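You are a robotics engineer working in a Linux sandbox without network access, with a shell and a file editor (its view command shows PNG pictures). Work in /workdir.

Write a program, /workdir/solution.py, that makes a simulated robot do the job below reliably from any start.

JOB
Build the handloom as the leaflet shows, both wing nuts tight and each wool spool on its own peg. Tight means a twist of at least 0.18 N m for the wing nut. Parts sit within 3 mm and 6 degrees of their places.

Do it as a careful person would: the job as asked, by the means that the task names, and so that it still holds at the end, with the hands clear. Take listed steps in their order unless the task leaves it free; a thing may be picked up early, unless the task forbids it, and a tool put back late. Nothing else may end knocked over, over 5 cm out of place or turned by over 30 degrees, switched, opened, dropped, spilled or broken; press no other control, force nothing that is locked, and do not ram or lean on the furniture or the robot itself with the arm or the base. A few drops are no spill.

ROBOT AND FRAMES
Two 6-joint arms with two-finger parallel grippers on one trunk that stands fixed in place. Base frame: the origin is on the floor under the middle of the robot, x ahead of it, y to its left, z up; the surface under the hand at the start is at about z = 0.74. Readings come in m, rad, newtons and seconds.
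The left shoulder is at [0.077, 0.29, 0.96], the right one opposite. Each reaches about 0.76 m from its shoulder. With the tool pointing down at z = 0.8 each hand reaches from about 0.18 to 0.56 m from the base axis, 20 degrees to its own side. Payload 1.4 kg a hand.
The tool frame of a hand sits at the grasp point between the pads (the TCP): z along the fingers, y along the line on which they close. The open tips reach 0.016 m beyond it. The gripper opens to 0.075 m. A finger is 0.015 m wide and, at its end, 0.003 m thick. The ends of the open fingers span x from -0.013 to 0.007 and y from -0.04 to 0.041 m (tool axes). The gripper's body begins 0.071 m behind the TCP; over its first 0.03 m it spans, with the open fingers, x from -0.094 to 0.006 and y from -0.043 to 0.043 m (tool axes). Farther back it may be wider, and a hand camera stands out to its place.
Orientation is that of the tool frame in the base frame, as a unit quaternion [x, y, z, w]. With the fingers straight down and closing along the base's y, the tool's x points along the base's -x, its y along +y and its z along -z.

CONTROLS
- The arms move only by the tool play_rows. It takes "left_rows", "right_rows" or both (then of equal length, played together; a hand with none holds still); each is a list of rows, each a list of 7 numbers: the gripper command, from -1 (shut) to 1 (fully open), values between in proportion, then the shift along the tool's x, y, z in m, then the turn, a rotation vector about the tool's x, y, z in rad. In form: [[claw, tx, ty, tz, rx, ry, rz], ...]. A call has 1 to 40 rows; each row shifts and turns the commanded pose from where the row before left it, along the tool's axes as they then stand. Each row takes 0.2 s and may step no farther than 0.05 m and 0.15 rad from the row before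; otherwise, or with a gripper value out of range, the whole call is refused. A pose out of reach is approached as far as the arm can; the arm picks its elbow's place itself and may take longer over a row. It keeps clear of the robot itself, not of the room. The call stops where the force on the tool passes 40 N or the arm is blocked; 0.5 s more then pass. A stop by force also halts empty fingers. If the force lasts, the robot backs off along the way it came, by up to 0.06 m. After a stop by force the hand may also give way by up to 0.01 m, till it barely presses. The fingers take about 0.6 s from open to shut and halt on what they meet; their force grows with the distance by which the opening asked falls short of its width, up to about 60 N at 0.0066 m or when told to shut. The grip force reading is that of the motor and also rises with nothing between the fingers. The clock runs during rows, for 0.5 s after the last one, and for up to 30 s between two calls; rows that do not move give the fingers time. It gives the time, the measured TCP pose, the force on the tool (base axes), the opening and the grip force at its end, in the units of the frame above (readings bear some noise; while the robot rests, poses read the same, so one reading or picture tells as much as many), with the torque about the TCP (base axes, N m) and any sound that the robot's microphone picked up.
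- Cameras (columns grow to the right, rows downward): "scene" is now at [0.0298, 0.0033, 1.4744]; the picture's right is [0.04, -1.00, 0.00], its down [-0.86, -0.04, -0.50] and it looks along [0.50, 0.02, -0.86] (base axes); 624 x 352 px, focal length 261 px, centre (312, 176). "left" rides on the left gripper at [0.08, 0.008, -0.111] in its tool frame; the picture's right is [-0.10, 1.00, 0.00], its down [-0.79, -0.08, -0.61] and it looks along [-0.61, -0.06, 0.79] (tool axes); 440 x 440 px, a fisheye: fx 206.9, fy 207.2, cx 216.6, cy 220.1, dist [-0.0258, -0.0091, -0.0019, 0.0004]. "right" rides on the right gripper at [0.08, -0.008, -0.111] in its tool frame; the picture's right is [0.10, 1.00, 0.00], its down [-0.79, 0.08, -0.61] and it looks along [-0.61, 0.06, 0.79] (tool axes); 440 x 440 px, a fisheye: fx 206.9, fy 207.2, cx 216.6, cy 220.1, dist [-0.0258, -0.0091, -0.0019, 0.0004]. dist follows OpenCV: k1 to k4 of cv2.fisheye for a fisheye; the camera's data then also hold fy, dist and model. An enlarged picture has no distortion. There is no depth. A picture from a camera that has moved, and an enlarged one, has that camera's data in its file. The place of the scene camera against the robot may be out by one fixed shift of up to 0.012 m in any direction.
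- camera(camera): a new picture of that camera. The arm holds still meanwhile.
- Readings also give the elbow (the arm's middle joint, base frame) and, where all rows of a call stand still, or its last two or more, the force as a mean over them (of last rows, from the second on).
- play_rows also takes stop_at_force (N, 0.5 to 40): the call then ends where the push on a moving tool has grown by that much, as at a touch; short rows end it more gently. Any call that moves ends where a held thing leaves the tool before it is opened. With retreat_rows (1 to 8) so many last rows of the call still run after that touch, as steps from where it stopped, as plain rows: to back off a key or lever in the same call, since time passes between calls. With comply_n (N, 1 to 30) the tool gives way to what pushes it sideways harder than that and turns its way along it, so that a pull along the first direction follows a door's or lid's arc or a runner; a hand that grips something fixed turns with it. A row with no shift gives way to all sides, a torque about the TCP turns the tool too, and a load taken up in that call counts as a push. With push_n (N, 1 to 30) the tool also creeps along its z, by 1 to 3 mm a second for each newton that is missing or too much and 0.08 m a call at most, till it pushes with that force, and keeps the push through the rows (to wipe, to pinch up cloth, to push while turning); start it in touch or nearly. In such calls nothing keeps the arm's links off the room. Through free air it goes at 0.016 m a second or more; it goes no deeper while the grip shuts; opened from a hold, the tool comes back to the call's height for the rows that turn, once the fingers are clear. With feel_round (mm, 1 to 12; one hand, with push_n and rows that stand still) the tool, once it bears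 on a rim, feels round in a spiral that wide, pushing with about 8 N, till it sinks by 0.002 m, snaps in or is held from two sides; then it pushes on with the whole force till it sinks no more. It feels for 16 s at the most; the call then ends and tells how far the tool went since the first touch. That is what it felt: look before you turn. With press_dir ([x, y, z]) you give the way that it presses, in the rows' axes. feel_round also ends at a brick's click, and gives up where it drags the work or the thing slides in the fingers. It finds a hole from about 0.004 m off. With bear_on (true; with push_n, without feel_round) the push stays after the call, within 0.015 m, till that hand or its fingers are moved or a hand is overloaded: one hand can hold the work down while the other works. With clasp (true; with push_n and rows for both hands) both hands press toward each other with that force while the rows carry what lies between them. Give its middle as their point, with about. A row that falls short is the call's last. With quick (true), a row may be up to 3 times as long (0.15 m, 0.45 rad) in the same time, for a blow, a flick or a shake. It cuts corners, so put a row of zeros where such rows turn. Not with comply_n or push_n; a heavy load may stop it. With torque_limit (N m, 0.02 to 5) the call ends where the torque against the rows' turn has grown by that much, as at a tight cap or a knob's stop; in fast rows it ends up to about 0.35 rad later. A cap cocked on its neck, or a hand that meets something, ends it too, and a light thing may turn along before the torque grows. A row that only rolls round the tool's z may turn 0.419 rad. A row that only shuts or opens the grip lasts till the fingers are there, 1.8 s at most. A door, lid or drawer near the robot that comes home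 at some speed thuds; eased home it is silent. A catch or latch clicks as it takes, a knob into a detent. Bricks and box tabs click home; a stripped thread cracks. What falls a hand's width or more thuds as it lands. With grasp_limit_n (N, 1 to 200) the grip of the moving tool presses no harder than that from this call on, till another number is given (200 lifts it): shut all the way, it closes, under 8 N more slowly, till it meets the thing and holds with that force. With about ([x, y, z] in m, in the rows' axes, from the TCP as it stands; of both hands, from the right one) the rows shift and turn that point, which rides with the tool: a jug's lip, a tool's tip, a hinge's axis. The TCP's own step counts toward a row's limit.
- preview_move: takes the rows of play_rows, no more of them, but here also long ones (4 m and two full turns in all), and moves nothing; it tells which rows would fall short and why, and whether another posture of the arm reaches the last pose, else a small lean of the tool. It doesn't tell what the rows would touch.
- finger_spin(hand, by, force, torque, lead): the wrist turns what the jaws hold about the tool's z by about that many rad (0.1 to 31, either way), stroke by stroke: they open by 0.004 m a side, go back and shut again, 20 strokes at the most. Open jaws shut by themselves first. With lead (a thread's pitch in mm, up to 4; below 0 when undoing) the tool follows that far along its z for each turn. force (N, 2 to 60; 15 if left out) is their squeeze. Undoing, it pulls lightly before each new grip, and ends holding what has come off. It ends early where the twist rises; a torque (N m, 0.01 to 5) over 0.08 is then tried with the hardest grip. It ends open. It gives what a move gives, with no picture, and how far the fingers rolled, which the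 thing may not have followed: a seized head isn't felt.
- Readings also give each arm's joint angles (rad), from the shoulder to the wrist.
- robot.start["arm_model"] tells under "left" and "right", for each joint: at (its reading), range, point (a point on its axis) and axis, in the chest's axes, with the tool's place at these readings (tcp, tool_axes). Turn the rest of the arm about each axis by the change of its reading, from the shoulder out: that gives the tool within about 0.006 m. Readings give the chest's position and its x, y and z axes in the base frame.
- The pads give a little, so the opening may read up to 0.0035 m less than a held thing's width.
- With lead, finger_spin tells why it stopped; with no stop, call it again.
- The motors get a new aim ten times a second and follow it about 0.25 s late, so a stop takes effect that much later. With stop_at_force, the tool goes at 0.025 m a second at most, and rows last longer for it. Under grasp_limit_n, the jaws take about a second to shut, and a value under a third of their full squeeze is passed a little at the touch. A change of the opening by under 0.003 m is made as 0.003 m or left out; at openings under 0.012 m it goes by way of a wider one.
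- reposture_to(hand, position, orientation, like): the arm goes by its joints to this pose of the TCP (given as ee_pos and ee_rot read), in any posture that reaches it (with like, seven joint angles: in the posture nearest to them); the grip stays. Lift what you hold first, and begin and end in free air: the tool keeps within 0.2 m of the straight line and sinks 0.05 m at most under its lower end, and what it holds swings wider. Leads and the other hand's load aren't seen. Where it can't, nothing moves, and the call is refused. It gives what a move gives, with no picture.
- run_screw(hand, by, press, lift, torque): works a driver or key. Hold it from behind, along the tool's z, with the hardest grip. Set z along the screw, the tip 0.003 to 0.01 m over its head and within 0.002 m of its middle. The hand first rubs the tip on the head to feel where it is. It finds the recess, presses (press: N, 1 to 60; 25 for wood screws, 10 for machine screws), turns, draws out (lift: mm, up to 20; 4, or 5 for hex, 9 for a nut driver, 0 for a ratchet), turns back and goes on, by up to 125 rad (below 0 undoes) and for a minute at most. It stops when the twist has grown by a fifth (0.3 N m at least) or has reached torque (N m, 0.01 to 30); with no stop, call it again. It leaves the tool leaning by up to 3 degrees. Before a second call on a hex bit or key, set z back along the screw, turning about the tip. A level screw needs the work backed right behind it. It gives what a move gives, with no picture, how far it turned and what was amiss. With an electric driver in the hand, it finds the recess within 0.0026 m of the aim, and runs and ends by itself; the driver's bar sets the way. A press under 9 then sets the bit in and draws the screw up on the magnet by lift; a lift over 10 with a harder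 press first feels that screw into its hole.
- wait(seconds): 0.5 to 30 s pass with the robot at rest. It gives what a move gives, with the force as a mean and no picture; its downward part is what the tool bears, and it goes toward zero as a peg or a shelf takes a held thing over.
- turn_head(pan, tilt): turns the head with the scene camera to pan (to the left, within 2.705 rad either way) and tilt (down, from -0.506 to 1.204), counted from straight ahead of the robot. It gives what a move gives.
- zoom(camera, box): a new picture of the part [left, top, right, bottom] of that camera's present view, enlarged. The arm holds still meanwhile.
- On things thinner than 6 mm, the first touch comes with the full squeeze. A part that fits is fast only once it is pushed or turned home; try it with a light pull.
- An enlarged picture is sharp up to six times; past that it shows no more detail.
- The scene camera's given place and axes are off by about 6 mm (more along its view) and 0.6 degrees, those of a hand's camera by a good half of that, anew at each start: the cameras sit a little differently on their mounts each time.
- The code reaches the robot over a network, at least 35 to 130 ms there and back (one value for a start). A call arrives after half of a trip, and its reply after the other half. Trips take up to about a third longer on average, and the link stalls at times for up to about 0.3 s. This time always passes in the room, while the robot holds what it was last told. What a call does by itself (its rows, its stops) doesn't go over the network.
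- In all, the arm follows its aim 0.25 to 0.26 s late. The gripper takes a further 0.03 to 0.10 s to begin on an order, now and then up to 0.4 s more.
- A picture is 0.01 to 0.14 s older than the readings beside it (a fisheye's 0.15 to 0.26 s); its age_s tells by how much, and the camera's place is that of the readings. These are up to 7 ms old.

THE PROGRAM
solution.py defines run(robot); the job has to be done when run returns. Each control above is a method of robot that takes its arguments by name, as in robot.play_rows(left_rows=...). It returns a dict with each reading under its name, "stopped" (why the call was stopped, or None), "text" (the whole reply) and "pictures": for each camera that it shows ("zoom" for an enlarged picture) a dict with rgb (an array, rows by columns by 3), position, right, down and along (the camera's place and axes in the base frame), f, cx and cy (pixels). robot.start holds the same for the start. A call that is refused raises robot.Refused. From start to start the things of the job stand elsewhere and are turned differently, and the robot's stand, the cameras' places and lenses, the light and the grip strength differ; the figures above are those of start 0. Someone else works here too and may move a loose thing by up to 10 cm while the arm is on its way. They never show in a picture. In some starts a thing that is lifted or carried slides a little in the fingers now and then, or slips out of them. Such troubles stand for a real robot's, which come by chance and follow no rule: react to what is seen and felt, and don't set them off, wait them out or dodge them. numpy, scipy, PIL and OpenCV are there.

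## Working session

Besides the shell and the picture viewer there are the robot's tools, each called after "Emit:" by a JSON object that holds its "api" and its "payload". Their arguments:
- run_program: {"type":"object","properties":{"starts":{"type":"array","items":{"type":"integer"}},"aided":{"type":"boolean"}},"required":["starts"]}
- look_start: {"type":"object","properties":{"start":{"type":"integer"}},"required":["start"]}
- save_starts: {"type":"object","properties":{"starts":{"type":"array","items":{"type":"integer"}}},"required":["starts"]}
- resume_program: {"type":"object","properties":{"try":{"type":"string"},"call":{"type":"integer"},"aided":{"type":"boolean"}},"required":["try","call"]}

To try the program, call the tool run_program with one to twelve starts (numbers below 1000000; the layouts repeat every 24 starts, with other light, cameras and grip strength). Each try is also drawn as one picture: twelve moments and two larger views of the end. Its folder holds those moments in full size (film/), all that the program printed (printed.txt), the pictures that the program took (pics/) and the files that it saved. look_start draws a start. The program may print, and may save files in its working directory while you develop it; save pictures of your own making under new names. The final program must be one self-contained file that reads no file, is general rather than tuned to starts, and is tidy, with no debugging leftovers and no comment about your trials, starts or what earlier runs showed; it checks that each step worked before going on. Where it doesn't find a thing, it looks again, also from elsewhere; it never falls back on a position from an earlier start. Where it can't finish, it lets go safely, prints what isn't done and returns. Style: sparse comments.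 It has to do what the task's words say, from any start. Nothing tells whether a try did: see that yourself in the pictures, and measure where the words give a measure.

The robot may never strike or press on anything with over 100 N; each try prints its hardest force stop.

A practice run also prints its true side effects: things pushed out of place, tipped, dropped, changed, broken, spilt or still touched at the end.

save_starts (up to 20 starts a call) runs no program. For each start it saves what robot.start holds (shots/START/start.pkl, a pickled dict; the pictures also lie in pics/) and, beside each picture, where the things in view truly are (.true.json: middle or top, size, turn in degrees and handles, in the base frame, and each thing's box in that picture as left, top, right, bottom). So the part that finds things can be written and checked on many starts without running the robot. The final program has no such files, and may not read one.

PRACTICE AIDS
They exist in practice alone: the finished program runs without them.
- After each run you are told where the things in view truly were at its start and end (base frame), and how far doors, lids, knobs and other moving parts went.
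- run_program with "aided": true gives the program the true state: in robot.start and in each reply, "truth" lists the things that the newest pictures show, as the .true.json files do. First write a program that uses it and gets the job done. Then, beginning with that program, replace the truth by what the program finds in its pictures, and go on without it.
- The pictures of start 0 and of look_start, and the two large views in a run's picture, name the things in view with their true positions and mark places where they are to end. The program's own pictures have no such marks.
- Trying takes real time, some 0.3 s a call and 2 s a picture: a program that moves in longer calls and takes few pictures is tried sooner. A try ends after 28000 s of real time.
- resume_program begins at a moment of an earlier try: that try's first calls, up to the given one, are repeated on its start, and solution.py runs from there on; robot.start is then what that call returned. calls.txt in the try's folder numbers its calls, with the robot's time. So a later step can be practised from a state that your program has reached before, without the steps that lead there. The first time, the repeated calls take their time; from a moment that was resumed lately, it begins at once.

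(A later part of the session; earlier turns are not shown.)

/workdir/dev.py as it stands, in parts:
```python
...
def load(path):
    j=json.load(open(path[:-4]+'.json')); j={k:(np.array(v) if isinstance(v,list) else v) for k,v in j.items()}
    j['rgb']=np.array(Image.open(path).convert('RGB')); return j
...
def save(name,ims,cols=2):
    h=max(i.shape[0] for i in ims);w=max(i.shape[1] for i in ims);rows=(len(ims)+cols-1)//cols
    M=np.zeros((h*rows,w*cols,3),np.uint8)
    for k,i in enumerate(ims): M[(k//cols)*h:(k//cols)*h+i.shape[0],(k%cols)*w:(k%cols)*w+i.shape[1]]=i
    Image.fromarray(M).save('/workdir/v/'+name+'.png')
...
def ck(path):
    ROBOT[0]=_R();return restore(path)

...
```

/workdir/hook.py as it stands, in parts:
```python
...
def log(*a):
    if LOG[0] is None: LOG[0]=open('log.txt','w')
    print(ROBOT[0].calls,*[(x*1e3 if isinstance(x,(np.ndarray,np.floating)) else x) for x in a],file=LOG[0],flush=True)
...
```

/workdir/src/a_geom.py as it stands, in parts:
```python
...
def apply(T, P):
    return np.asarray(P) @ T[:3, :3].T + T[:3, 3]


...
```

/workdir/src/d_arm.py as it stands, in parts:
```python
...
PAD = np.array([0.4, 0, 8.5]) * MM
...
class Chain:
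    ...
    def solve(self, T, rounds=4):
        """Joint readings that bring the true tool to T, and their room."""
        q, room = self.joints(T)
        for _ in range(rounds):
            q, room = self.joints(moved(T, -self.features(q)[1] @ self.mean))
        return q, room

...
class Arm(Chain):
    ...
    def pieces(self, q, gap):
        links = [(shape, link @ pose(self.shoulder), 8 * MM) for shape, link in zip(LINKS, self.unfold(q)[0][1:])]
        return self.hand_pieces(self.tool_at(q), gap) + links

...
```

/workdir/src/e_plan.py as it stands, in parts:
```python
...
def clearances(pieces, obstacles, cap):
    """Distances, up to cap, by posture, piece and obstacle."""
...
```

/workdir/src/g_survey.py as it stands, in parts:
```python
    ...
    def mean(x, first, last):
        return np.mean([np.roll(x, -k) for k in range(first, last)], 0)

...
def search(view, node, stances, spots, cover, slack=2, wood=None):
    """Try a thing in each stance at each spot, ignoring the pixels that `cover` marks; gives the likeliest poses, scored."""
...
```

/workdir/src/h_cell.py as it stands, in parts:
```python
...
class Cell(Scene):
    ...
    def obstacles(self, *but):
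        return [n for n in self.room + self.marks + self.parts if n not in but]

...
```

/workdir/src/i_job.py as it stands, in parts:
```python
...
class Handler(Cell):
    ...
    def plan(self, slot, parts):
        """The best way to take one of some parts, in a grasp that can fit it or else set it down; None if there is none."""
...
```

```bash
cd /workdir; ./L 038 33 800 940 220 | grep -vE "loom|locate|ends" | head -90
```

```text
800 RODTRUE 1.0
800 move r 2 miss [-2.3 2.9 -0.8 -0.3 0.8 -0.3] F [-4.29, -7.86, -0.14] gap 39.3
801 move r 2 miss [-1.9 2.4 -0.9 -0.2 1. -0.5] F [-4.27, -8.2, -0.16] gap 39.3
802 move r 2 miss [-2.6 3.1 -0.8 0 1.1 -0.8] F [-2.5, -6.5, -0.9] gap 39.3
803 move r 2 miss [-3. 2.8 -0.9 0.2 1.1 -0.8] F [-4.71, -11.33, 0.08] gap 39.3
803 stroke right n 18 turn -91 to go 0.1 gap 39.3 39.3 idle 0.06 [0.07, 0.05, 0.03, 0.06, 0.02, 0.0, 0.04, 0.02, 0.03]
804 RODTRUE 2.0
805 RODTRUE 1.0
806 move r 17 miss [-0.5 -0.2 -1. -0.1 0.3 0] F [-6.29, -3.69, -1.67] gap 56.4
808 look r agree 0.87 tool [0 -0.2 0.1 0 0 0] base [-0.07 -0.07] nut 171/0.84 d[0.1 -0.1 0.3 0 0 -0.7]est-true [-6.9 -13. -0.4] tilt 0.0/0
808 round [-0.58 -0.34 -1.1] 0
808 heading 66 lean 4 across 1
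810 RODTRUE 0.8
810 move r 2 miss [-0.9 1.5 0.6 0 0.1 -0.7] F [5.36, 3.29, 1.0] gap 15.8
811 move r 2 miss [-1.2 1.5 0.6 0.1 0 -0.3] F [2.51, 1.16, 0.56] gap 15.8
812 RODTRUE 1.8
812 move r 2 miss [-1.1 2.2 0 -0.4 0.3 -0.5] F [-4.5, -5.67, 0.2] gap 15.8
813 move r 2 miss [-0.6 2.7 -0.2 -0.5 0.8 -0.8] F [-4.62, -6.97, -0.08] gap 15.8
814 move r 2 miss [-1.6 2.3 -0.3 -0.3 0.6 -0.6] F [-4.02, -6.65, -0.33] gap 15.8
815 move r 2 miss [-1.8 2.5 -0.1 -0.3 0.9 -0.7] F [-3.89, -7.11, 0.29] gap 15.8
816 move r 2 miss [-1.8 2.9 -0.2 -0.2 0.8 -0.9] F [-4.24, -8.23, 0.06] gap 15.8
817 move r 2 miss [-1.9 2.2 -0.2 0 1.1 -1.] F [-2.8, -6.4, 1.0] gap 15.8
818 move r 1 miss [-2.2 2.3 -0.3 -0.1 1.1 -1.1] F [-2.41, -6.02, 0.31] gap 15.8
818 stroke right n 17 turn -86 to go 0.0 gap 15.8 15.8 idle 0.06 [0.05, 0.03, 0.01, 0.07, 0.03, 0.04, -0.01, 0.04, 0.02]
819 RODTRUE 2.0
821 move r 17 miss [0.5 0 0.8 -0.2 0 -0.2] F [-3.05, -1.69, -0.2] gap 55.9
823 look r agree 0.84 tool [-0.1 0.3 0 0 0 0] base [0.06 0.1] nut 205/0.88 d[0 0.1 0.2 0 0 -0.4]est-true [-6.9 -12.9 -0.6] tilt 0.0/0
823 round [0.33 0.1 0.69] -0
823 heading 70 lean 4 across 90
825 RODTRUE 1.8
825 move r 2 miss [-1. 1.7 0.4 0.2 -0.1 0.2] F [6.05, 3.6, 1.77] gap 39.3
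826 move r 2 miss [-1.9 2.1 0.3 0 -0.2 0.6] F [5.25, 2.54, 1.32] gap 39.3
827 move r 1 miss [-1.8 3.5 5.6 -0.1 -0.4 1.] F [-0.39, -2.76, 4.39] gap 39.3
827 stroke right n 18 turn -24 to go -0.1 gap 39.3 39.3 idle 0.06 [0.12, 0.27, 0.42]
829 RODTRUE 2.0
830 move r 7 miss [-1.3 0.3 -2.7 -0.5 0.4 -0.2] F [4.99, 3.86, 0.81] gap 56.4
833 look r agree 0.87 tool [1.3 -1.6 0.2 0 -0.1 -0.2] base [0.14 0.26] nut 193/0.73 d[-0.4 0.4 0.2 1.1 0.1 10]est-true [-7.3 -12.7 -0.4] tilt 1.1/0
833 inspect [-0.2 0.02 0] [1.1, 0.1, 9.9] 0.73 193
833 plan right wing nut right 14.2 nut [469.07 -390.3 759.32] [0 3.9 11.75] [0 -866.03 500] skew 0 0
835 move r 24 miss [-16.2 -1.8 -1.1 0.6 0.8 -1.8] F [-1.24, 0.26, 1.54] gap 52.4
837 look r agree 0.79 tool [0.6 1.9 -0.9 0.1 0.1 0.1] base [-0.2 -0.08] nut 146/0.76 d[-1.3 0.4 0.2 0.1 0.9 -0.7]est-true [-6.5 -11.8 -0.1] tilt 127.2/127
838 move r 10 miss [-12.7 -0.5 0.2 0.7 0.1 -1.3] F [-0.01, 0.09, 2.31] gap 52.4
840 look r agree 0.81 tool [-0.9 -1.4 -0.1 -0.2 0.1 -0.1] base [0 0] nut 161/0.87 d[-0.1 -0.1 -0.3 -0.5 1.5 -1.1]est-true [-6.6 -11.8 -0.3] tilt 126.2/127
840 steer [14.2 2.13 -0.25]
841 move r 10 miss [-13.2 1.6 -1.1 0.4 0.5 -0.6] F [-0.38, -0.72, 2.21] gap 52.4
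843 look r agree 0.80 tool [0.2 -0.2 0 -0.1 0 0] base [0 0] nut 150/0.87 d[0.2 0.3 0 -0.1 0.1 0.9]est-true [-6.5 -11.6 -0.2] tilt 126.2/127
843 steer [13.2 -1.29 1.11]
844 move r 10 miss [-14.9 2.9 -4.8 0.4 1.5 -0.3] F [-2.08, 0.0, 1.87] gap 52.4
846 look r agree 0.81 tool [0.1 0.2 0 -0.1 0 0] base [0 0] nut 150/0.85 d[0.1 -0.2 -0.1 0.6 -0.4 0.2]est-true [-6.3 -11.7 -0.3] tilt 126.1/127
846 steer [15.01 -3.51 4.7]
847 move r 10 miss [-14.5 2.7 -6.1 0.3 2.1 -0.3] F [-2.1, -0.22, 2.24] gap 52.4
849 look r agree 0.82 tool [0.1 0 0.1 0 0 -0.1] base [0 0] nut 152/0.87 d[0.7 0.1 -0.3 -0.3 0.2 0]est-true [-5.7 -11.7 -0.5] tilt 126.1/127
849 steer [15.52 -2.57 5.64]
850 move r 10 miss [-10.7 2. -5.1 0 1.4 0.2] F [-1.76, -0.42, 2.33] gap 52.4
852 look r agree 0.82 tool [-0.1 0.2 0.2 0 0 0] base [0 0] nut 150/0.86 d[-0.4 -0.1 0 0.4 0.1 0.2]est-true [-6.1 -11.8 -0.5] tilt 125.8/127
852 steer [10.71 -2.44 5.02]
853 move r 10 miss [-11.3 1.7 -5.8 0.4 1.7 0] F [-4.74, 0.27, 2.16] gap 52.4
855 look r agree 0.83 tool [0 0.1 0.1 0 0 -0.1] base [0 0] nut 148/0.88 d[0.2 -0.1 -0.1 0.5 0 0.2]est-true [-5.9 -11.8 -0.6] tilt 125.6/127
855 steer [11.71 -2.1 5.58]
856 move r 10 miss [-7.1 0.8 -3.8 0.2 1. -0.2] F [-4.01, -0.1, 1.64] gap 52.4
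858 look r agree 0.84 tool [-0.2 -0.4 0.1 -0.1 0 -0.1] base [0 0] nut 150/0.89 d[-0.5 0.1 0.2 1.6 0.4 0.2]est-true [-6.4 -11.6 -0.2] tilt 124.4/127
858 steer [7.04 -0.84 4.23]
858 SETBACK right wing nut the right hand does not come to its place
859 move r 1 miss [-4.3 0.7 -0.5 0.1 0.2 0] F [3.67, -1.25, -2.82] gap 52.4
860 move r 22 miss [-19.5 7.7 -1.3 0.6 -0.5 -0.9] F [0.95, -1.45, -2.58] gap 52.4
868 find spool 0.75 [425.0, 293.0, 771.0, 0]
868 plan right wing nut right 13.9 nut [468.85 -389.69 759.02] [0 2.6 12.5] [0 -866.03 500] skew 0 0
870 move r 18 miss [0.4 2.8 -0.6 0.1 0.4 0.8] F [-1.55, 0.57, 1.32] gap 52.4
872 look r agree 0.84 tool [0.4 0.9 0.3 0.1 0 0] base [-0.25 0.09] nut 163/0.82 d[-0.7 -0.1 0.5 -1.1 -1.8 -0.7]est-true [-6.1 -11.6 0] tilt 126.5/127
873 move r 10 miss [3.1 0.9 1.2 0 -0.2 0.3] F [0.04, -0.25, 2.31] gap 52.4
875 look r agree 0.80 tool [-0.5 -0.7 -0.3 -0.2 0.1 0] base [0 0] nut 150/0.81 d[-1. 0.3 0.3 -0.7 0.1 -0.5]est-true [-7.1 -11.3 0.2] tilt 126.7/127
875 steer [-3.46 0.4 -0.71]
876 move r 9 miss [0.7 0 0.1 0.2 0.1 0.4] F [0.63, -0.74, 2.38] gap 52.4
878 look r agree 0.84 tool [0.2 0 0.1 0 0 0] base [0 0] nut 152/0.86 d[-0.2 0.3 0.7 -0.3 0.1 -0.1]est-true [-7.2 -11. 0.8] tilt 126.8/127
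878 steer [-0.93 0.36 0.43]
879 move r 8 miss [0.6 0.5 0.4 -0.1 0.1 0.3] F [-0.23, -0.62, 2.59] gap 52.4
881 look r agree 0.86 tool [0.2 -0.1 0.1 0.1 -0.1 -0.1] base [0 0] nut 196/0.90 d[0.3 0 0.3 0.1 -0.6 0]est-true [-6.9 -11.1 1.1] tilt 127.2/127
881 steer [-0.38 -0.37 -0.33]
882 gap 0.0393 40.0
883 move r 11 miss [-2.2 0.5 -5.2 0.1 0.6 0] F [0.49, -0.51, -3.18] gap 39.3
885 look r agree 0.85 tool [-0.2 0.7 -0.8 0 0.1 0.1] base [0 0] held 172/0.92 d[-1. -0.1 1.2 -0.1 0.1 0.2] est-true [-6.1 -11. 0.1] tilt 126.5/127
885 deliver inf 0
885 set down [373.77 -300.14 754.62] tip 90 cost 0.5 3.5
886 move r 11 miss [0.1 -1.1 -0.5 -0.2 -0.1 0] F [-0.59, 0.49, 1.35] gap 39.3
888 look r agree 0.88 tool [0.8 0.7 0.7 0.2 -0.4 0.5] base [0.21 0.49] held 170/0.88 d[0.1 0.1 0.1 0 0 0] est-true [-5.8 -12.3 0.9] tilt 90.3/90
889 move r 12 miss [-0.4 -0.1 2.5 0 0 -0.2] F [-0.4, 0.19, 4.0] gap 39.3
891 look r agree 0.87 tool [-0.2 -0.1 0.8 0.1 0.1 -0.1] base [0.07 0.14] held 170/0.89 d[0 0 -0.1 0 0.1 0] est-true [-5.8 -12.7 -0.1] tilt 89.8/90
891 down 0.4295316201972099
894 move r 10 miss [-1.1 0.6 -3.6 0.2 0.5 0.1] F [-0.37, 0.91, -2.72] gap 53.3
896 look r agree 0.88 tool [0 0 -1.3 0.1 0 -0.1] base [-0.18 0.16] nut 150/0.78 d[-2.4 -1.2 -1.3 -0.3 2. 1.1]est-true [-5.4 -13. -0.5] tilt 89.3/90
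```

```bash
cd /workdir; for s in 24 25 26 30 34 39 42 43 46; do echo "== $s"; grep -E "RODTRUE|inspect|ends|step (heddle)|look . .* rod " runs/038_start$s/log.txt | awk '/RODTRUE/{r=$3;next} /step heddle/{on=1} /ends/{e=$3" "$4} /look/{l=$2 $3} /inspect/{if(on){print $0, "| true", r, "ends", e, l}; on=0}' | sed -E 's/ +/ /g'; done
```

```text
== 24
457 inspect [ 0.86 -1.5 -0.65] [0.0, -0.2, -0.2] 0.92 344 | true -1.0 ends 4.18 -1.5 lookl
1117 inspect [ 0.19 3.01 -1.08] [0.5, -0.1, 0.2] 0.78 333 | true 4.0 ends 4.09 3.0 lookl
1174 inspect [ 0.37 -0.5 -0.61] [0.4, 0.1, 0.1] 0.82 329 | true -0.0 ends 3.99 -0.5 lookl
== 25
453 inspect [ 0.35 -2. 0.6 ] [0.3, -0.8, 0.1] 0.96 328 | true -2.0 ends 3.65 -2.0 lookr
1243 inspect [ 0.09 0. -0.98] [0.1, -0.5, 0.1] 0.87 323 | true -0.1 ends 3.65 0.0 lookr
== 26
440 inspect [-0.22 -2.5 0.4 ] [-0.2, 0.2, 0.1] 0.92 346 | true -3.0 ends 4.25 -2.5 lookr
1169 inspect [ 0.12 0.5 -1.07] [0.2, -0.1, 0.1] 0.86 341 | true 0.7 ends 3.31 0.5 lookr
== 30
493 inspect [-0.65 -1.5 1.47] [-0.1, 0.1, -0.1] 0.91 342 | true -3.0 ends 2.57 -1.5 lookr
1238 inspect [ 0.13 -1. 0.04] [0.1, 0.1, 0.1] 0.84 340 | true -2.0 ends 2.46 -1.0 lookr
== 34
369 inspect [-0.54 -2. 0.48] [-0.1, 0.2, -0.0] 0.92 347 | true -2.0 ends 4.28 -2.0 lookl
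1146 inspect [-0.05 -2. -0.89] [0.1, 0.2, 0.0] 0.87 351 | true -2.2 ends 4.51 -2.0 lookl
1194 inspect [ 0.02 0.01 -0.68] [0.4, 0.2, 0.1] 0.84 354 | true 0.8 ends 4.54 0.0 lookl
== 39
465 inspect [ 0.08 -2. 0.17] [-0.0, -0.2, -0.3] 0.88 338 | true -2.0 ends 3.12 -2.0 lookr
1278 inspect [-0.74 -0.5 -0.28] [0.7, -0.2, 0.3] 0.90 338 | true -0.4 ends 2.93 -0.5 lookr
== 42
532 inspect [ 0.45 -1. -0.79] [-0.2, 0.3, -0.2] 0.90 346 | true -1.0 ends 3.25 -1.0 lookr
1285 inspect [ 0. 0. -0.41] [0.2, 0.1, 0.4] 0.94 237 | true 0.3 ends 2.84 0.0 lookr
== 43
457 inspect [ 0.07 -2. -0.11] [0.3, 0.0, 0.1] 0.92 343 | true -1.0 ends 4.51 -2.0 lookr
1294 inspect [-0.23 1.51 -0.93] [0.6, 0.2, 0.5] 0.90 334 | true 2.3 ends 4.38 1.5 lookr
== 46
405 inspect [-0.01 -1. -0.09] [0.2, 0.1, 0.2] 0.92 352 | true -1.0 ends 4.33 -1.0 lookr
1171 inspect [-0.02 0.5 -1.13] [0.2, 0.1, 0.1] 0.84 351 | true 0.3 ends 3.97 0.5 lookr
```

```bash
cd /workdir; cat > /tmp/creep.py <<'E'
import re,glob,sys,numpy as np
for d in sorted(glob.glob('/workdir/runs/%s_start*'%sys.argv[1])):
    out=[];rs=[];r=0;lean=0;F=[]
    for l in open(d+'/log.txt'):
        w=l.split()
        if len(w)<2: continue
        if w[1]=='RODTRUE': r=float(w[2])
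        rs.append(r)
        if w[1]=='heading': lean=w[4];rs=[r];F=[];hd=w[2]
        if w[1]=='move':
            m=re.search(r'F \[(.*?)\]',l);F.append([float(x) for x in m.group(1).split(',')])
        if w[1]=='stroke': out.append((w[2][0]+lean,float(w[9]),np.mean(rs),np.mean(F,0),hd))
        if w[1]=='plan' and w[2]=='right' and w[3]=='wing': break
    if out: print(d[-2:],''.join(sorted({o[0] for o in out})),' '.join('%.1f:%.1f'%(o[1],o[2]) for o in out[::2]+out[-1:]),'| F',np.mean([o[3] for o in out],0).round(1),np.median([float(o[4]) for o in out]))
E
./py /tmp/creep.py 038
```

```text
24 l3 5.8:-1.8 5.3:-0.6 4.8:-0.2 4.3:0.5 3.8:-0.4 3.3:0.8 2.8:0.8 2.3:1.0 1.8:1.0 1.4:1.8 0.8:2.4 0.3:3.4 0.0:3.6 | F [-5.7 -0.1  0.2] 171.5
25 r4 5.0:-2.0 5.2:-2.3 4.5:-2.0 4.0:-2.0 3.5:-2.0 2.9:-2.0 2.4:-2.0 2.0:-1.0 1.5:-1.0 1.0:-1.0 0.4:-1.0 -0.2:-1.0 -0.1:-0.3 | F [-2.6 -6.1 -1.6] 66.5
26 l5r4 5.7:-2.1 5.2:-2.4 4.7:-2.4 4.2:-1.6 3.7:-1.1 3.1:-1.2 2.7:-2.2 2.2:-1.5 1.7:-1.3 1.2:-1.1 0.7:-1.0 0.5:-1.0 0.4:0.1 | F [-2.2 -6.7  0. ] 72.5
29 l5r4 5.7:-0.5 5.2:-0.5 4.6:-0.5 4.1:-0.5 3.5:-0.5 3.0:-0.5 2.6:-0.5 2.1:-0.2 1.7:0.4 1.2:1.9 0.6:3.3 0.1:4.4 -0.1:4.5 | F [-5.2 -1.5  0.1] 181.5
30 r4 5.8:-2.0 4.9:-2.1 4.5:-2.0 4.0:-2.0 3.4:-2.2 3.1:-1.0 2.5:-1.0 1.7:-1.1 1.4:-1.1 1.0:-1.1 0.6:-0.6 0.0:-0.2 0.1:-0.5 0.1:-0.5 | F [-2.  -5.   0.1] 58.0
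33 r4 6.1:0.0 5.2:-0.2 4.4:0.0 4.0:0.0 3.7:0.0 2.9:0.0 2.4:-0.0 1.9:0.9 1.4:1.2 0.9:1.6 0.3:1.6 0.0:1.5 -0.1:1.8 | F [-2.3 -5.8  0.2] 70.5
34 r4 5.7:-2.0 5.0:-2.2 4.5:-1.4 3.8:-1.2 3.2:-1.2 3.0:-1.0 2.3:-1.8 1.8:-1.6 1.2:-2.4 0.7:-2.4 0.2:-2.4 -0.5:-2.7 0.0:-2.2 | F [-1.2 -6.8  0.1] 81.0
39 r4 5.4:-1.0 4.7:-1.0 4.3:-1.2 3.7:-1.2 3.1:-1.4 2.8:-1.2 2.3:-0.8 1.9:-0.3 1.3:-0.6 0.8:-0.2 0.2:-1.0 -0.2:-0.4 -0.1:1.1 -0.1:1.1 | F [-2.  -6.7  0.2] 62.0
42 l5r4 5.6:-1.9 4.9:-1.0 4.3:-1.0 3.8:-1.0 3.2:-1.0 2.7:-1.0 2.0:-1.0 1.6:-1.0 1.2:-1.0 0.6:-0.8 0.2:-0.9 0.8:-0.4 0.8:-0.4 | F [-1.5 -5.2  0.1] 63.0
43 r4 5.5:0.0 4.7:0.3 4.3:0.0 3.8:0.2 3.2:0.0 2.4:0.0 1.9:-0.1 1.6:0.9 1.1:0.9 0.7:1.0 -0.0:0.9 -0.1:1.2 -0.1:1.2 | F [-3.2 -6.8  0.2] 77.0
46 r4 5.9:-1.0 5.1:-0.2 4.5:-0.8 4.0:0.0 3.4:0.0 2.9:0.0 2.4:-0.2 1.8:-0.1 1.4:-0.1 1.0:0.5 0.4:0.8 -0.2:0.8 -0.3:1.4 | F [-1.5 -6.4  0.1] 69.5
```

```bash
cd /workdir; ./L 038 33 896 945 220 | grep -vE "loom|locate|ends" | head -60
```

```text
896 look r agree 0.88 tool [0 0 -1.3 0.1 0 -0.1] base [-0.18 0.16] nut 150/0.78 d[-2.4 -1.2 -1.3 -0.3 2. 1.1]est-true [-5.4 -13. -0.5] tilt 89.3/90
896 plan right wing nut right 5.6 nut [371.39 -301.01 753.33] [0 2.82 15.03] [0 -939.69 -342.02] skew 0 0
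898 move r 12 miss [-1.2 0.7 -0.8 0.1 0.4 -0.1] F [5.34, 0.62, -1.14] gap 53.3
900 look r agree 0.79 tool [-0.2 -1.6 0.6 0.2 -0.2 -0.3] base [0.13 0.01] nut 219/0.64 d[-1.7 0.1 1.3 2.2 -7.8 -9.]est-true [-5.8 -12.2 0.5] tilt 90.8/90
901 move r 11 miss [-0.5 -0.4 -0.6 -0.2 0.5 0.1] F [-1.56, 0.85, 2.2] gap 53.3
903 look r agree 0.85 tool [-0.6 1.4 0.7 0.1 0 0.3] base [0.17 -0.5] nut 225/0.84 d[0.8 0 0.1 3.3 -7.6 4.3]est-true [-5.6 -12.5 0.6] tilt 90.9/90
903 steer [-2.47 -3.26 -0.68]
904 move r 10 miss [-1.4 -0.5 -0.7 0 0 -0.2] F [0.31, 1.33, 2.67] gap 53.3
906 look r agree 0.85 tool [-0.2 -0.7 0.2 -0.1 0 0] base [-0.04 0.2] nut 213/0.89 d[-0.4 0.1 0.2 0.9 -2.1 2.3]est-true [-6.3 -12.6 0.7] tilt 91.1/90
906 steer [-0.29 0.37 0.35]
907 move r 9 miss [-1.5 0.9 4.6 0 -0.2 0.1] F [-4.54, 1.7, 12.85] gap 53.3
909 look r agree 0.81 tool [-0.5 0.3 0.3 0.1 0 0] base [-0.02 -0.2] nut 215/0.88 d[0.1 0 -0.2 0.2 -0.3 0.1]est-true [-6.2 -12.6 0.5] tilt 91.1/90
909 steer [2.12 -1.3 -5.13]
910 move r 9 miss [0.1 2.1 5.3 0.3 -0.2 0.5] F [-5.28, 1.74, 15.14] gap 53.3
912 look r agree 0.82 tool [0 0.3 0 0 0 0.1] base [0.12 0.04] nut 216/0.88 d[0.1 0.1 0.2 0 0.1 0.1]est-true [-6.1 -12.5 0.7] tilt 91.1/90
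912 steer [-0.01 -2.4 -5.16]
913 move r 9 miss [0.2 0.8 4.8 0.2 -0.1 0.4] F [-7.83, 1.95, 20.43] gap 53.3
915 look r agree 0.84 tool [0 0.1 0.1 0 0 0] base [-0.05 -0.08] nut 221/0.88 d[-0.1 0 -0.1 0.1 0 -0.2]est-true [-6.2 -12.5 0.6] tilt 91.0/90
915 steer [-0.28 -0.98 -5.06]
916 RODTRUE 1.8
916 move r 9 miss [1.5 1.9 5. 0.5 -0.3 0.2] F [-7.67, 2.27, 21.91] gap 53.3
918 look r agree 0.82 tool [-0.3 0.3 0 0 0 0] base [-0.1 -0.09] nut 215/0.88 d[0.2 -0.2 -0.1 -0.2 0 0.2]est-true [-7. -12.7 0.5] tilt 91.1/90
918 steer [-1.05 -2.36 -5.15]
919 move r 9 miss [1.3 1.4 4.5 0.3 -0.4 0.4] F [-9.09, 2.47, 27.25] gap 53.3
921 look r agree 0.84 tool [0.2 -0.1 0.4 0 -0.1 0] base [-0.13 -0.11] nut 216/0.89 d[-0.1 0.1 -0.1 0 0 -0.1]est-true [-7.2 -12.6 0.4] tilt 91.2/90
921 steer [-1.61 -1.23 -5.]
922 STOPPED play_rows stopped in row 1 (right hand): the force on the tool passed its limit at 41 N (the readings are from after the stop); the commanded pose is now the measured one
922 gap 0.0385 40.0
923 move r 11 miss [-4. -0.2 -9. -0.1 1.2 0.1] F [0.23, 0.79, -4.25] gap 11.1
925 look r agree 0.66 tool [-0.1 -0.3 -1.3 -0.1 0.1 -0.1] base [-0.19 0.63] held 133/0.25 d[0 0 0 0 0 0] est-true [-16.9 -6.9 2.] tilt 90.9/95 ['nut 0.25']
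925 deliver inf 0
925 SETBACK right wing nut no place to set the nut down
927 move r 18 miss [-3.6 -3.6 -5.5 0.4 1.4 -0.4] F [-1.37, 6.84, -3.8] gap 11.1
935 deliver inf 0
935 SETBACK right wing nut no place to set the nut down
943 deliver inf 0
943 SETBACK right wing nut no place to set the nut down
```

View /workdir/runs/038_start33/o/0912.jpg

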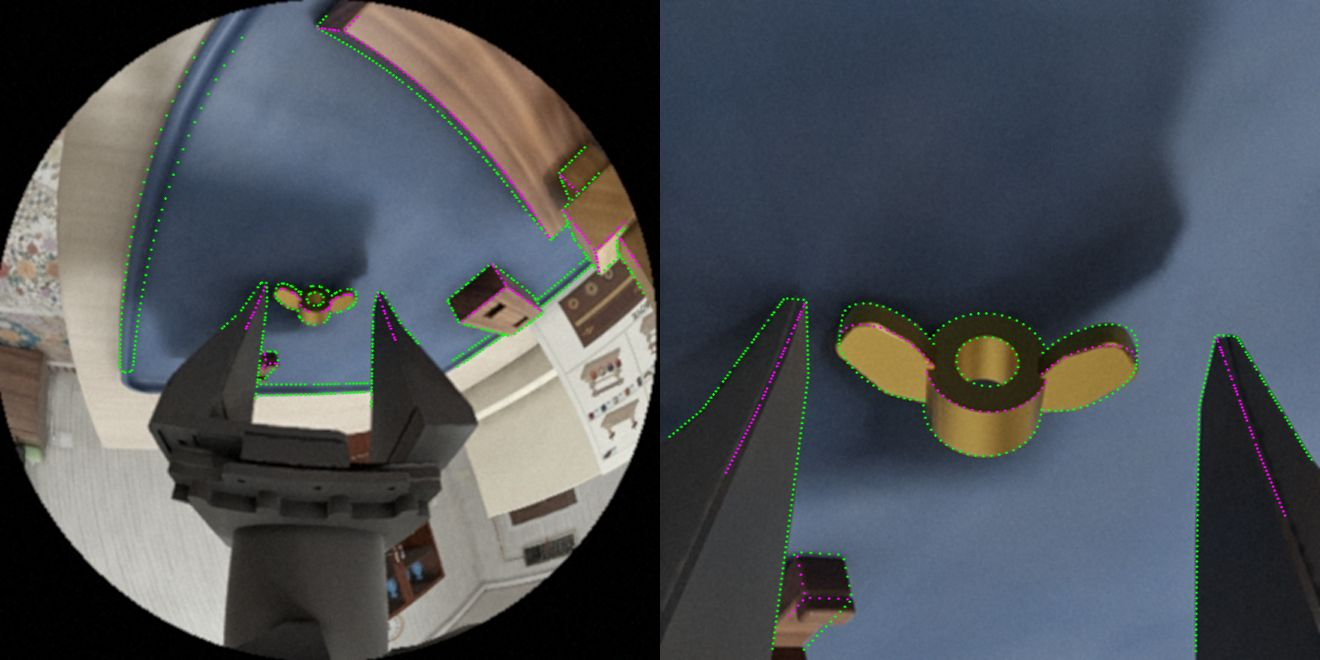

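```bash
cd /workdir; cat > /tmp/t1.py <<'E'
from dev import *
job=ck('runs/038_start33/ck896.pkl');arm=job.arms[1]
slot=job.slots[8];parts=list(filter(slot.suits,job.parts))
a,part,turn,g,way=job.plan(slot,parts);part.T=part.T@turn
T=part.T@g.T;print(T,apply(g.T,PAD),g.gap,g.width,job.cost)
Q=a.solve(T[None])[0];obs=job.obstacles(part)
d=clearances(a.pieces(Q,np.array([g.gap])),obs,.02)[0]
for i,j in zip(*np.nonzero(d<.012)): print(i,obs[j].name,d[i,j]*1e3)
print(Q,a.solve(T[None])[1])
E
./py /tmp/t1.py; grep -n "^90[6-9]\|^91[0-2]" runs/038_start33/calls.txt | cut -c1-200
```

```text
[[-0.5   0.86  0.14  0.36]
 [ 0.8   0.51 -0.3  -0.29]
 [-0.33 -0.03 -0.94  0.76]
 [ 0.    0.    0.    1.  ]] [0.   0.   0.02] 0.052000000000000005 0.04 5.557406673477857
0 table 8.34340471550188
0 floor 2.326577095209961
1 table 10.106859585684136
1 floor 4.086102975269333
[[0.12 0.44 2.21 0.38 1.87 1.15]] [0.7]
906:906 1399.6 s zoom
907:907 1402.7 s play_rows
908:908 1402.8 s camera
909:909 1402.8 s zoom
910:910 1406.7 s play_rows
911:911 1406.8 s camera
912:912 1406.9 s zoom
```

```bash
cd /workdir; ./L 038 47 140 250 200 | grep -E "find|SETB|INJ|inspect|lower beam" | head -40; ls runs/038_start47/o/*_s.jpg | head -5; ./py -c "
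import pickle
for t in pickle.load(open('runs/038_start47/o/0156_s.pkl','rb'))[-1]:
    if 'beam' in t['name']: print(t)
"
```

```text
140 look l agree 0.83 tool [0.4 0.6 -0.5 0.1 -0.1 0.1] base [-0.05 -0.16] lower beam 176/0.93 d[-1.3 0.6 0 0 0 -0.7]est-true [16.1 -14.5 -0.3] tilt 0.1/0
147 INJECT 9
147 SETBACK lower beam the left arm fell short: injected slip
157 find lower beam 0.53 [569.0, -157.0, 764.0, 0]
164 find lower beam 0.53 [569.0, -157.0, 764.0, 0]
167 find lower beam 0.00 None
172 find lower beam 0.00 None
177 find lower beam 0.60 [564.0, -106.0, 769.0, 6]
183 find lower beam 0.52 [577.0, -162.0, 764.0, 0]
189 find lower beam 0.00 None
194 find lower beam 0.00 None
199 find lower beam 0.61 [569.0, -110.0, 765.0, 0]
204 find lower beam 0.51 [595.0, -161.0, 765.0, 0]
210 find lower beam 0.00 None
215 find lower beam 0.00 None
220 find lower beam 0.49 [327.0, -134.0, 789.0, 18]
225 find lower beam 0.27 [474.0, -197.0, 783.0, 0]
225 SETBACK lower beam the lower beam is not to be found
234 find lower beam 0.53 [569.0, -157.0, 764.0, 0]
241 find lower beam 0.53 [569.0, -157.0, 764.0, 0]
245 look r agree 0.85 tool [0 -1.4 1.5 -0.2 0.2 0.2] base [-1.26 -0.24] lower beam 553/0.48 d[-1.8 -1.2 86.8 -1.9 0.1 -1.3]est-true [-109.6 -14.5 114.] tilt 2.0/90 ['lower beam 0.48']
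245 inspect [-0.59 -0.97 86.85] [-1.9, 0.1, -1.2] 0.48 553
245 SETBACK lower beam the lower beam is not in its seat
runs/038_start47/o/0010_s.jpg
runs/038_start47/o/0130_s.jpg
runs/038_start47/o/0157_s.jpg
runs/038_start47/o/0164_s.jpg
runs/038_start47/o/0234_s.jpgTraceback (most recent call last):
  File "<string>", line 3, in <module>
    for t in pickle.load(open('runs/038_start47/o/0156_s.pkl','rb'))[-1]:
                         ~~~~^^^^^^^^^^^^^^^^^^^^^^^^^^^^^^^^^^^^^^
FileNotFoundError: [Errno 2] No such file or directory: 'runs/038_start47/o/0156_s.pkl'
```

```bash
cd /workdir; ./L 038 29 800 925 200 | grep -E "find|SETB|INJ|inspect|plan|move" | head -24; ./L 038 25 820 925 200 | grep -E "find|SETB|INJ|inspect|plan|gap 0|steer|set down" | head -40
```

```text
801 move r 9 miss [-0.3 0.5 -0.1 -0.1 -0.3 0] F [0.51, -1.2, 3.64] gap 29.3
805 move r 11 miss [-1.1 -0.5 -0.6 -0.2 0.3 0] F [0.54, -0.67, -4.76] gap 15.8
808 INJECT 10
808 move r 18 miss [-150 -76.4 -29.8 -0.3 0.7 6.3] F [-3.1, -1.3, -1.6] gap 74.7
808 SETBACK right wing nut the right arm fell short: injected slip
810 move r 28 miss [-3.8 0.6 4.4 -0.4 0.2 -0.6] F [-1.31, 6.43, -3.74] gap 0.0
818 find nut 0.55 [492.0, -189.0, 776.0, 0]
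825 find nut 0.54 [612.0, 646.0, 749.0, 90]
826 move r 26 miss [-1.2 0.5 -1.8 -0.3 0.3 0.2] F [-5.66, -4.31, -4.65] gap 0.0
828 SETBACK right wing nut the nut is not where it was
829 move r 26 miss [-2.2 0.3 -0.5 0.1 0.3 -0.1] F [1.34, -5.28, 1.68] gap 0.0
837 find nut 0.52 [479.0, -191.0, 775.0, 90]
844 find nut 0.55 [492.0, -187.0, 776.0, 0]
845 move r 25 miss [-2.5 1.5 -0.8 0.3 0.3 0.3] F [-4.24, -0.43, 1.32] gap 0.0
847 find nut 0.48 [567.0, -193.0, 774.0, 127]
848 move r 25 miss [0.2 -2. -0.2 -0.3 -0.1 0.1] F [1.67, -4.83, 0.34] gap 0.0
850 move l 25 miss [0.2 -1.2 3.4 -0.6 -0.5 -0.2] F [-5.63, 0.39, 0.12] gap 56.5
852 find nut 0.00 None
853 move l 25 miss [0.5 1.9 -0.9 0.4 0.2 0.2] F [2.03, 6.59, 2.63] gap 56.5
855 move r 32 miss [-2.2 1. -0.4 -0.1 0.4 0.1] F [-10.2, -3.38, -1.52] gap 0.0
857 find nut 0.51 [581.0, -191.0, 775.0, 90]
858 move r 32 miss [0.3 -1. -1.5 0 -0.2 -0.1] F [1.63, -6.95, 2.47] gap 0.0
860 move l 34 miss [-1.6 0.4 1.5 -0.1 0.1 0.2] F [-5.6, 3.3, -0.5] gap 56.5
862 find nut 0.00 None
820 steer [0.29 -0.68 -0.3]
821 gap 0.0394 41.0
825 INJECT 13
825 SETBACK right wing nut the right arm fell short: injected slip
827 move r 16 miss [2. -1.9 0.3 0.3 0.4 0.5] F [1.62, -6.43, 2.08] gap 0.0
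835 find nut 0.78 [463.0, -419.0, 754.0, 127]
835 plan right wing nut right 14.8 nut [469.45 -422.98 759.31] [0 4.08 12.1] [0 -906.31 422.62] skew 0 0
842 steer [1.14 -1.03 -0.49]
845 steer [0.76 -0.69 -0.19]
846 gap 0.0394 40.0
849 set down [451.87 -332.28 754.6] tip 90 cost 0.2 3.5
860 plan right wing nut right 4.8 nut [452.6 -330.09 753.49] [0 2.82 15.03] [0 -939.69 -342.02] skew 0 0
867 steer [1.35 -0.24 -2.03]
870 steer [1.11 -2.56 -5.24]
873 steer [2.65 -2.74 -5.86]
876 steer [2.02 -2.59 -5.64]
879 steer [0.62 -1.8 -5.63]
882 steer [-1.19 -1.54 -5.4]
883 gap 0.0 40.0
883 SETBACK right wing nut the nut is not in the fingers
884 move r 10 miss [-1.9 -3.1 -10.6 -0.2 0.5 -0.3] F [0.94, 0.45, -2.84] gap 0.0
885 move r 19 miss [-2.9 -2.4 -4.2 0 0.4 -0.6] F [0.83, -1.71, -1.71] gap 0.0
893 find nut 0.75 [559.0, -417.0, 755.0, 90]
893 plan right wing nut right 3.9 nut [563.85 -424.98 754.59] [-0.38 1.17 14.86] [253.13 -779.06 -573.58] skew 0 0
900 steer [1.84 -0.28 2.86]
903 steer [0.3 0.73 0.36]
904 gap 0.0029 40.0
904 SETBACK right wing nut the nut is not in the fingers
916 find nut 0.69 [578.0, -430.0, 755.0, 0]
916 plan right wing nut right 3.2 nut [578.05 -430 746.] [0 0 9.98] [537.3 0 -843.39] skew 0 0
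923 steer [1.07 -1.61 -0.08]
```

```bash
cd /workdir; python3 - <<'E'
from PIL import Image
import pickle,numpy as np
d=pickle.load(open('runs/038_start47/o/0157_s.pkl','rb'))
for t in d[-1]:
    if 'beam' in t['name']: print(t)
im=Image.fromarray(d[0]).crop((600,180,1200,620)).resize((1200,880),Image.LANCZOS);im.save('v/a.png')
E
```

```text
{'name': 'thick lower beam', 'centre': [0.547, -0.142, 0.771], 'size': [0.25, 0.034, 0.022], 'yaw': -91.0, 'tilt': 90, 'foot_top_z': [0.754, 0.788]}
{'name': 'dark top beam', 'centre': [0.507, -0.139, 0.762], 'size': [0.25, 0.034, 0.016], 'yaw': -90.0, 'tilt': 0, 'foot_top_z': [0.754, 0.77]}
```

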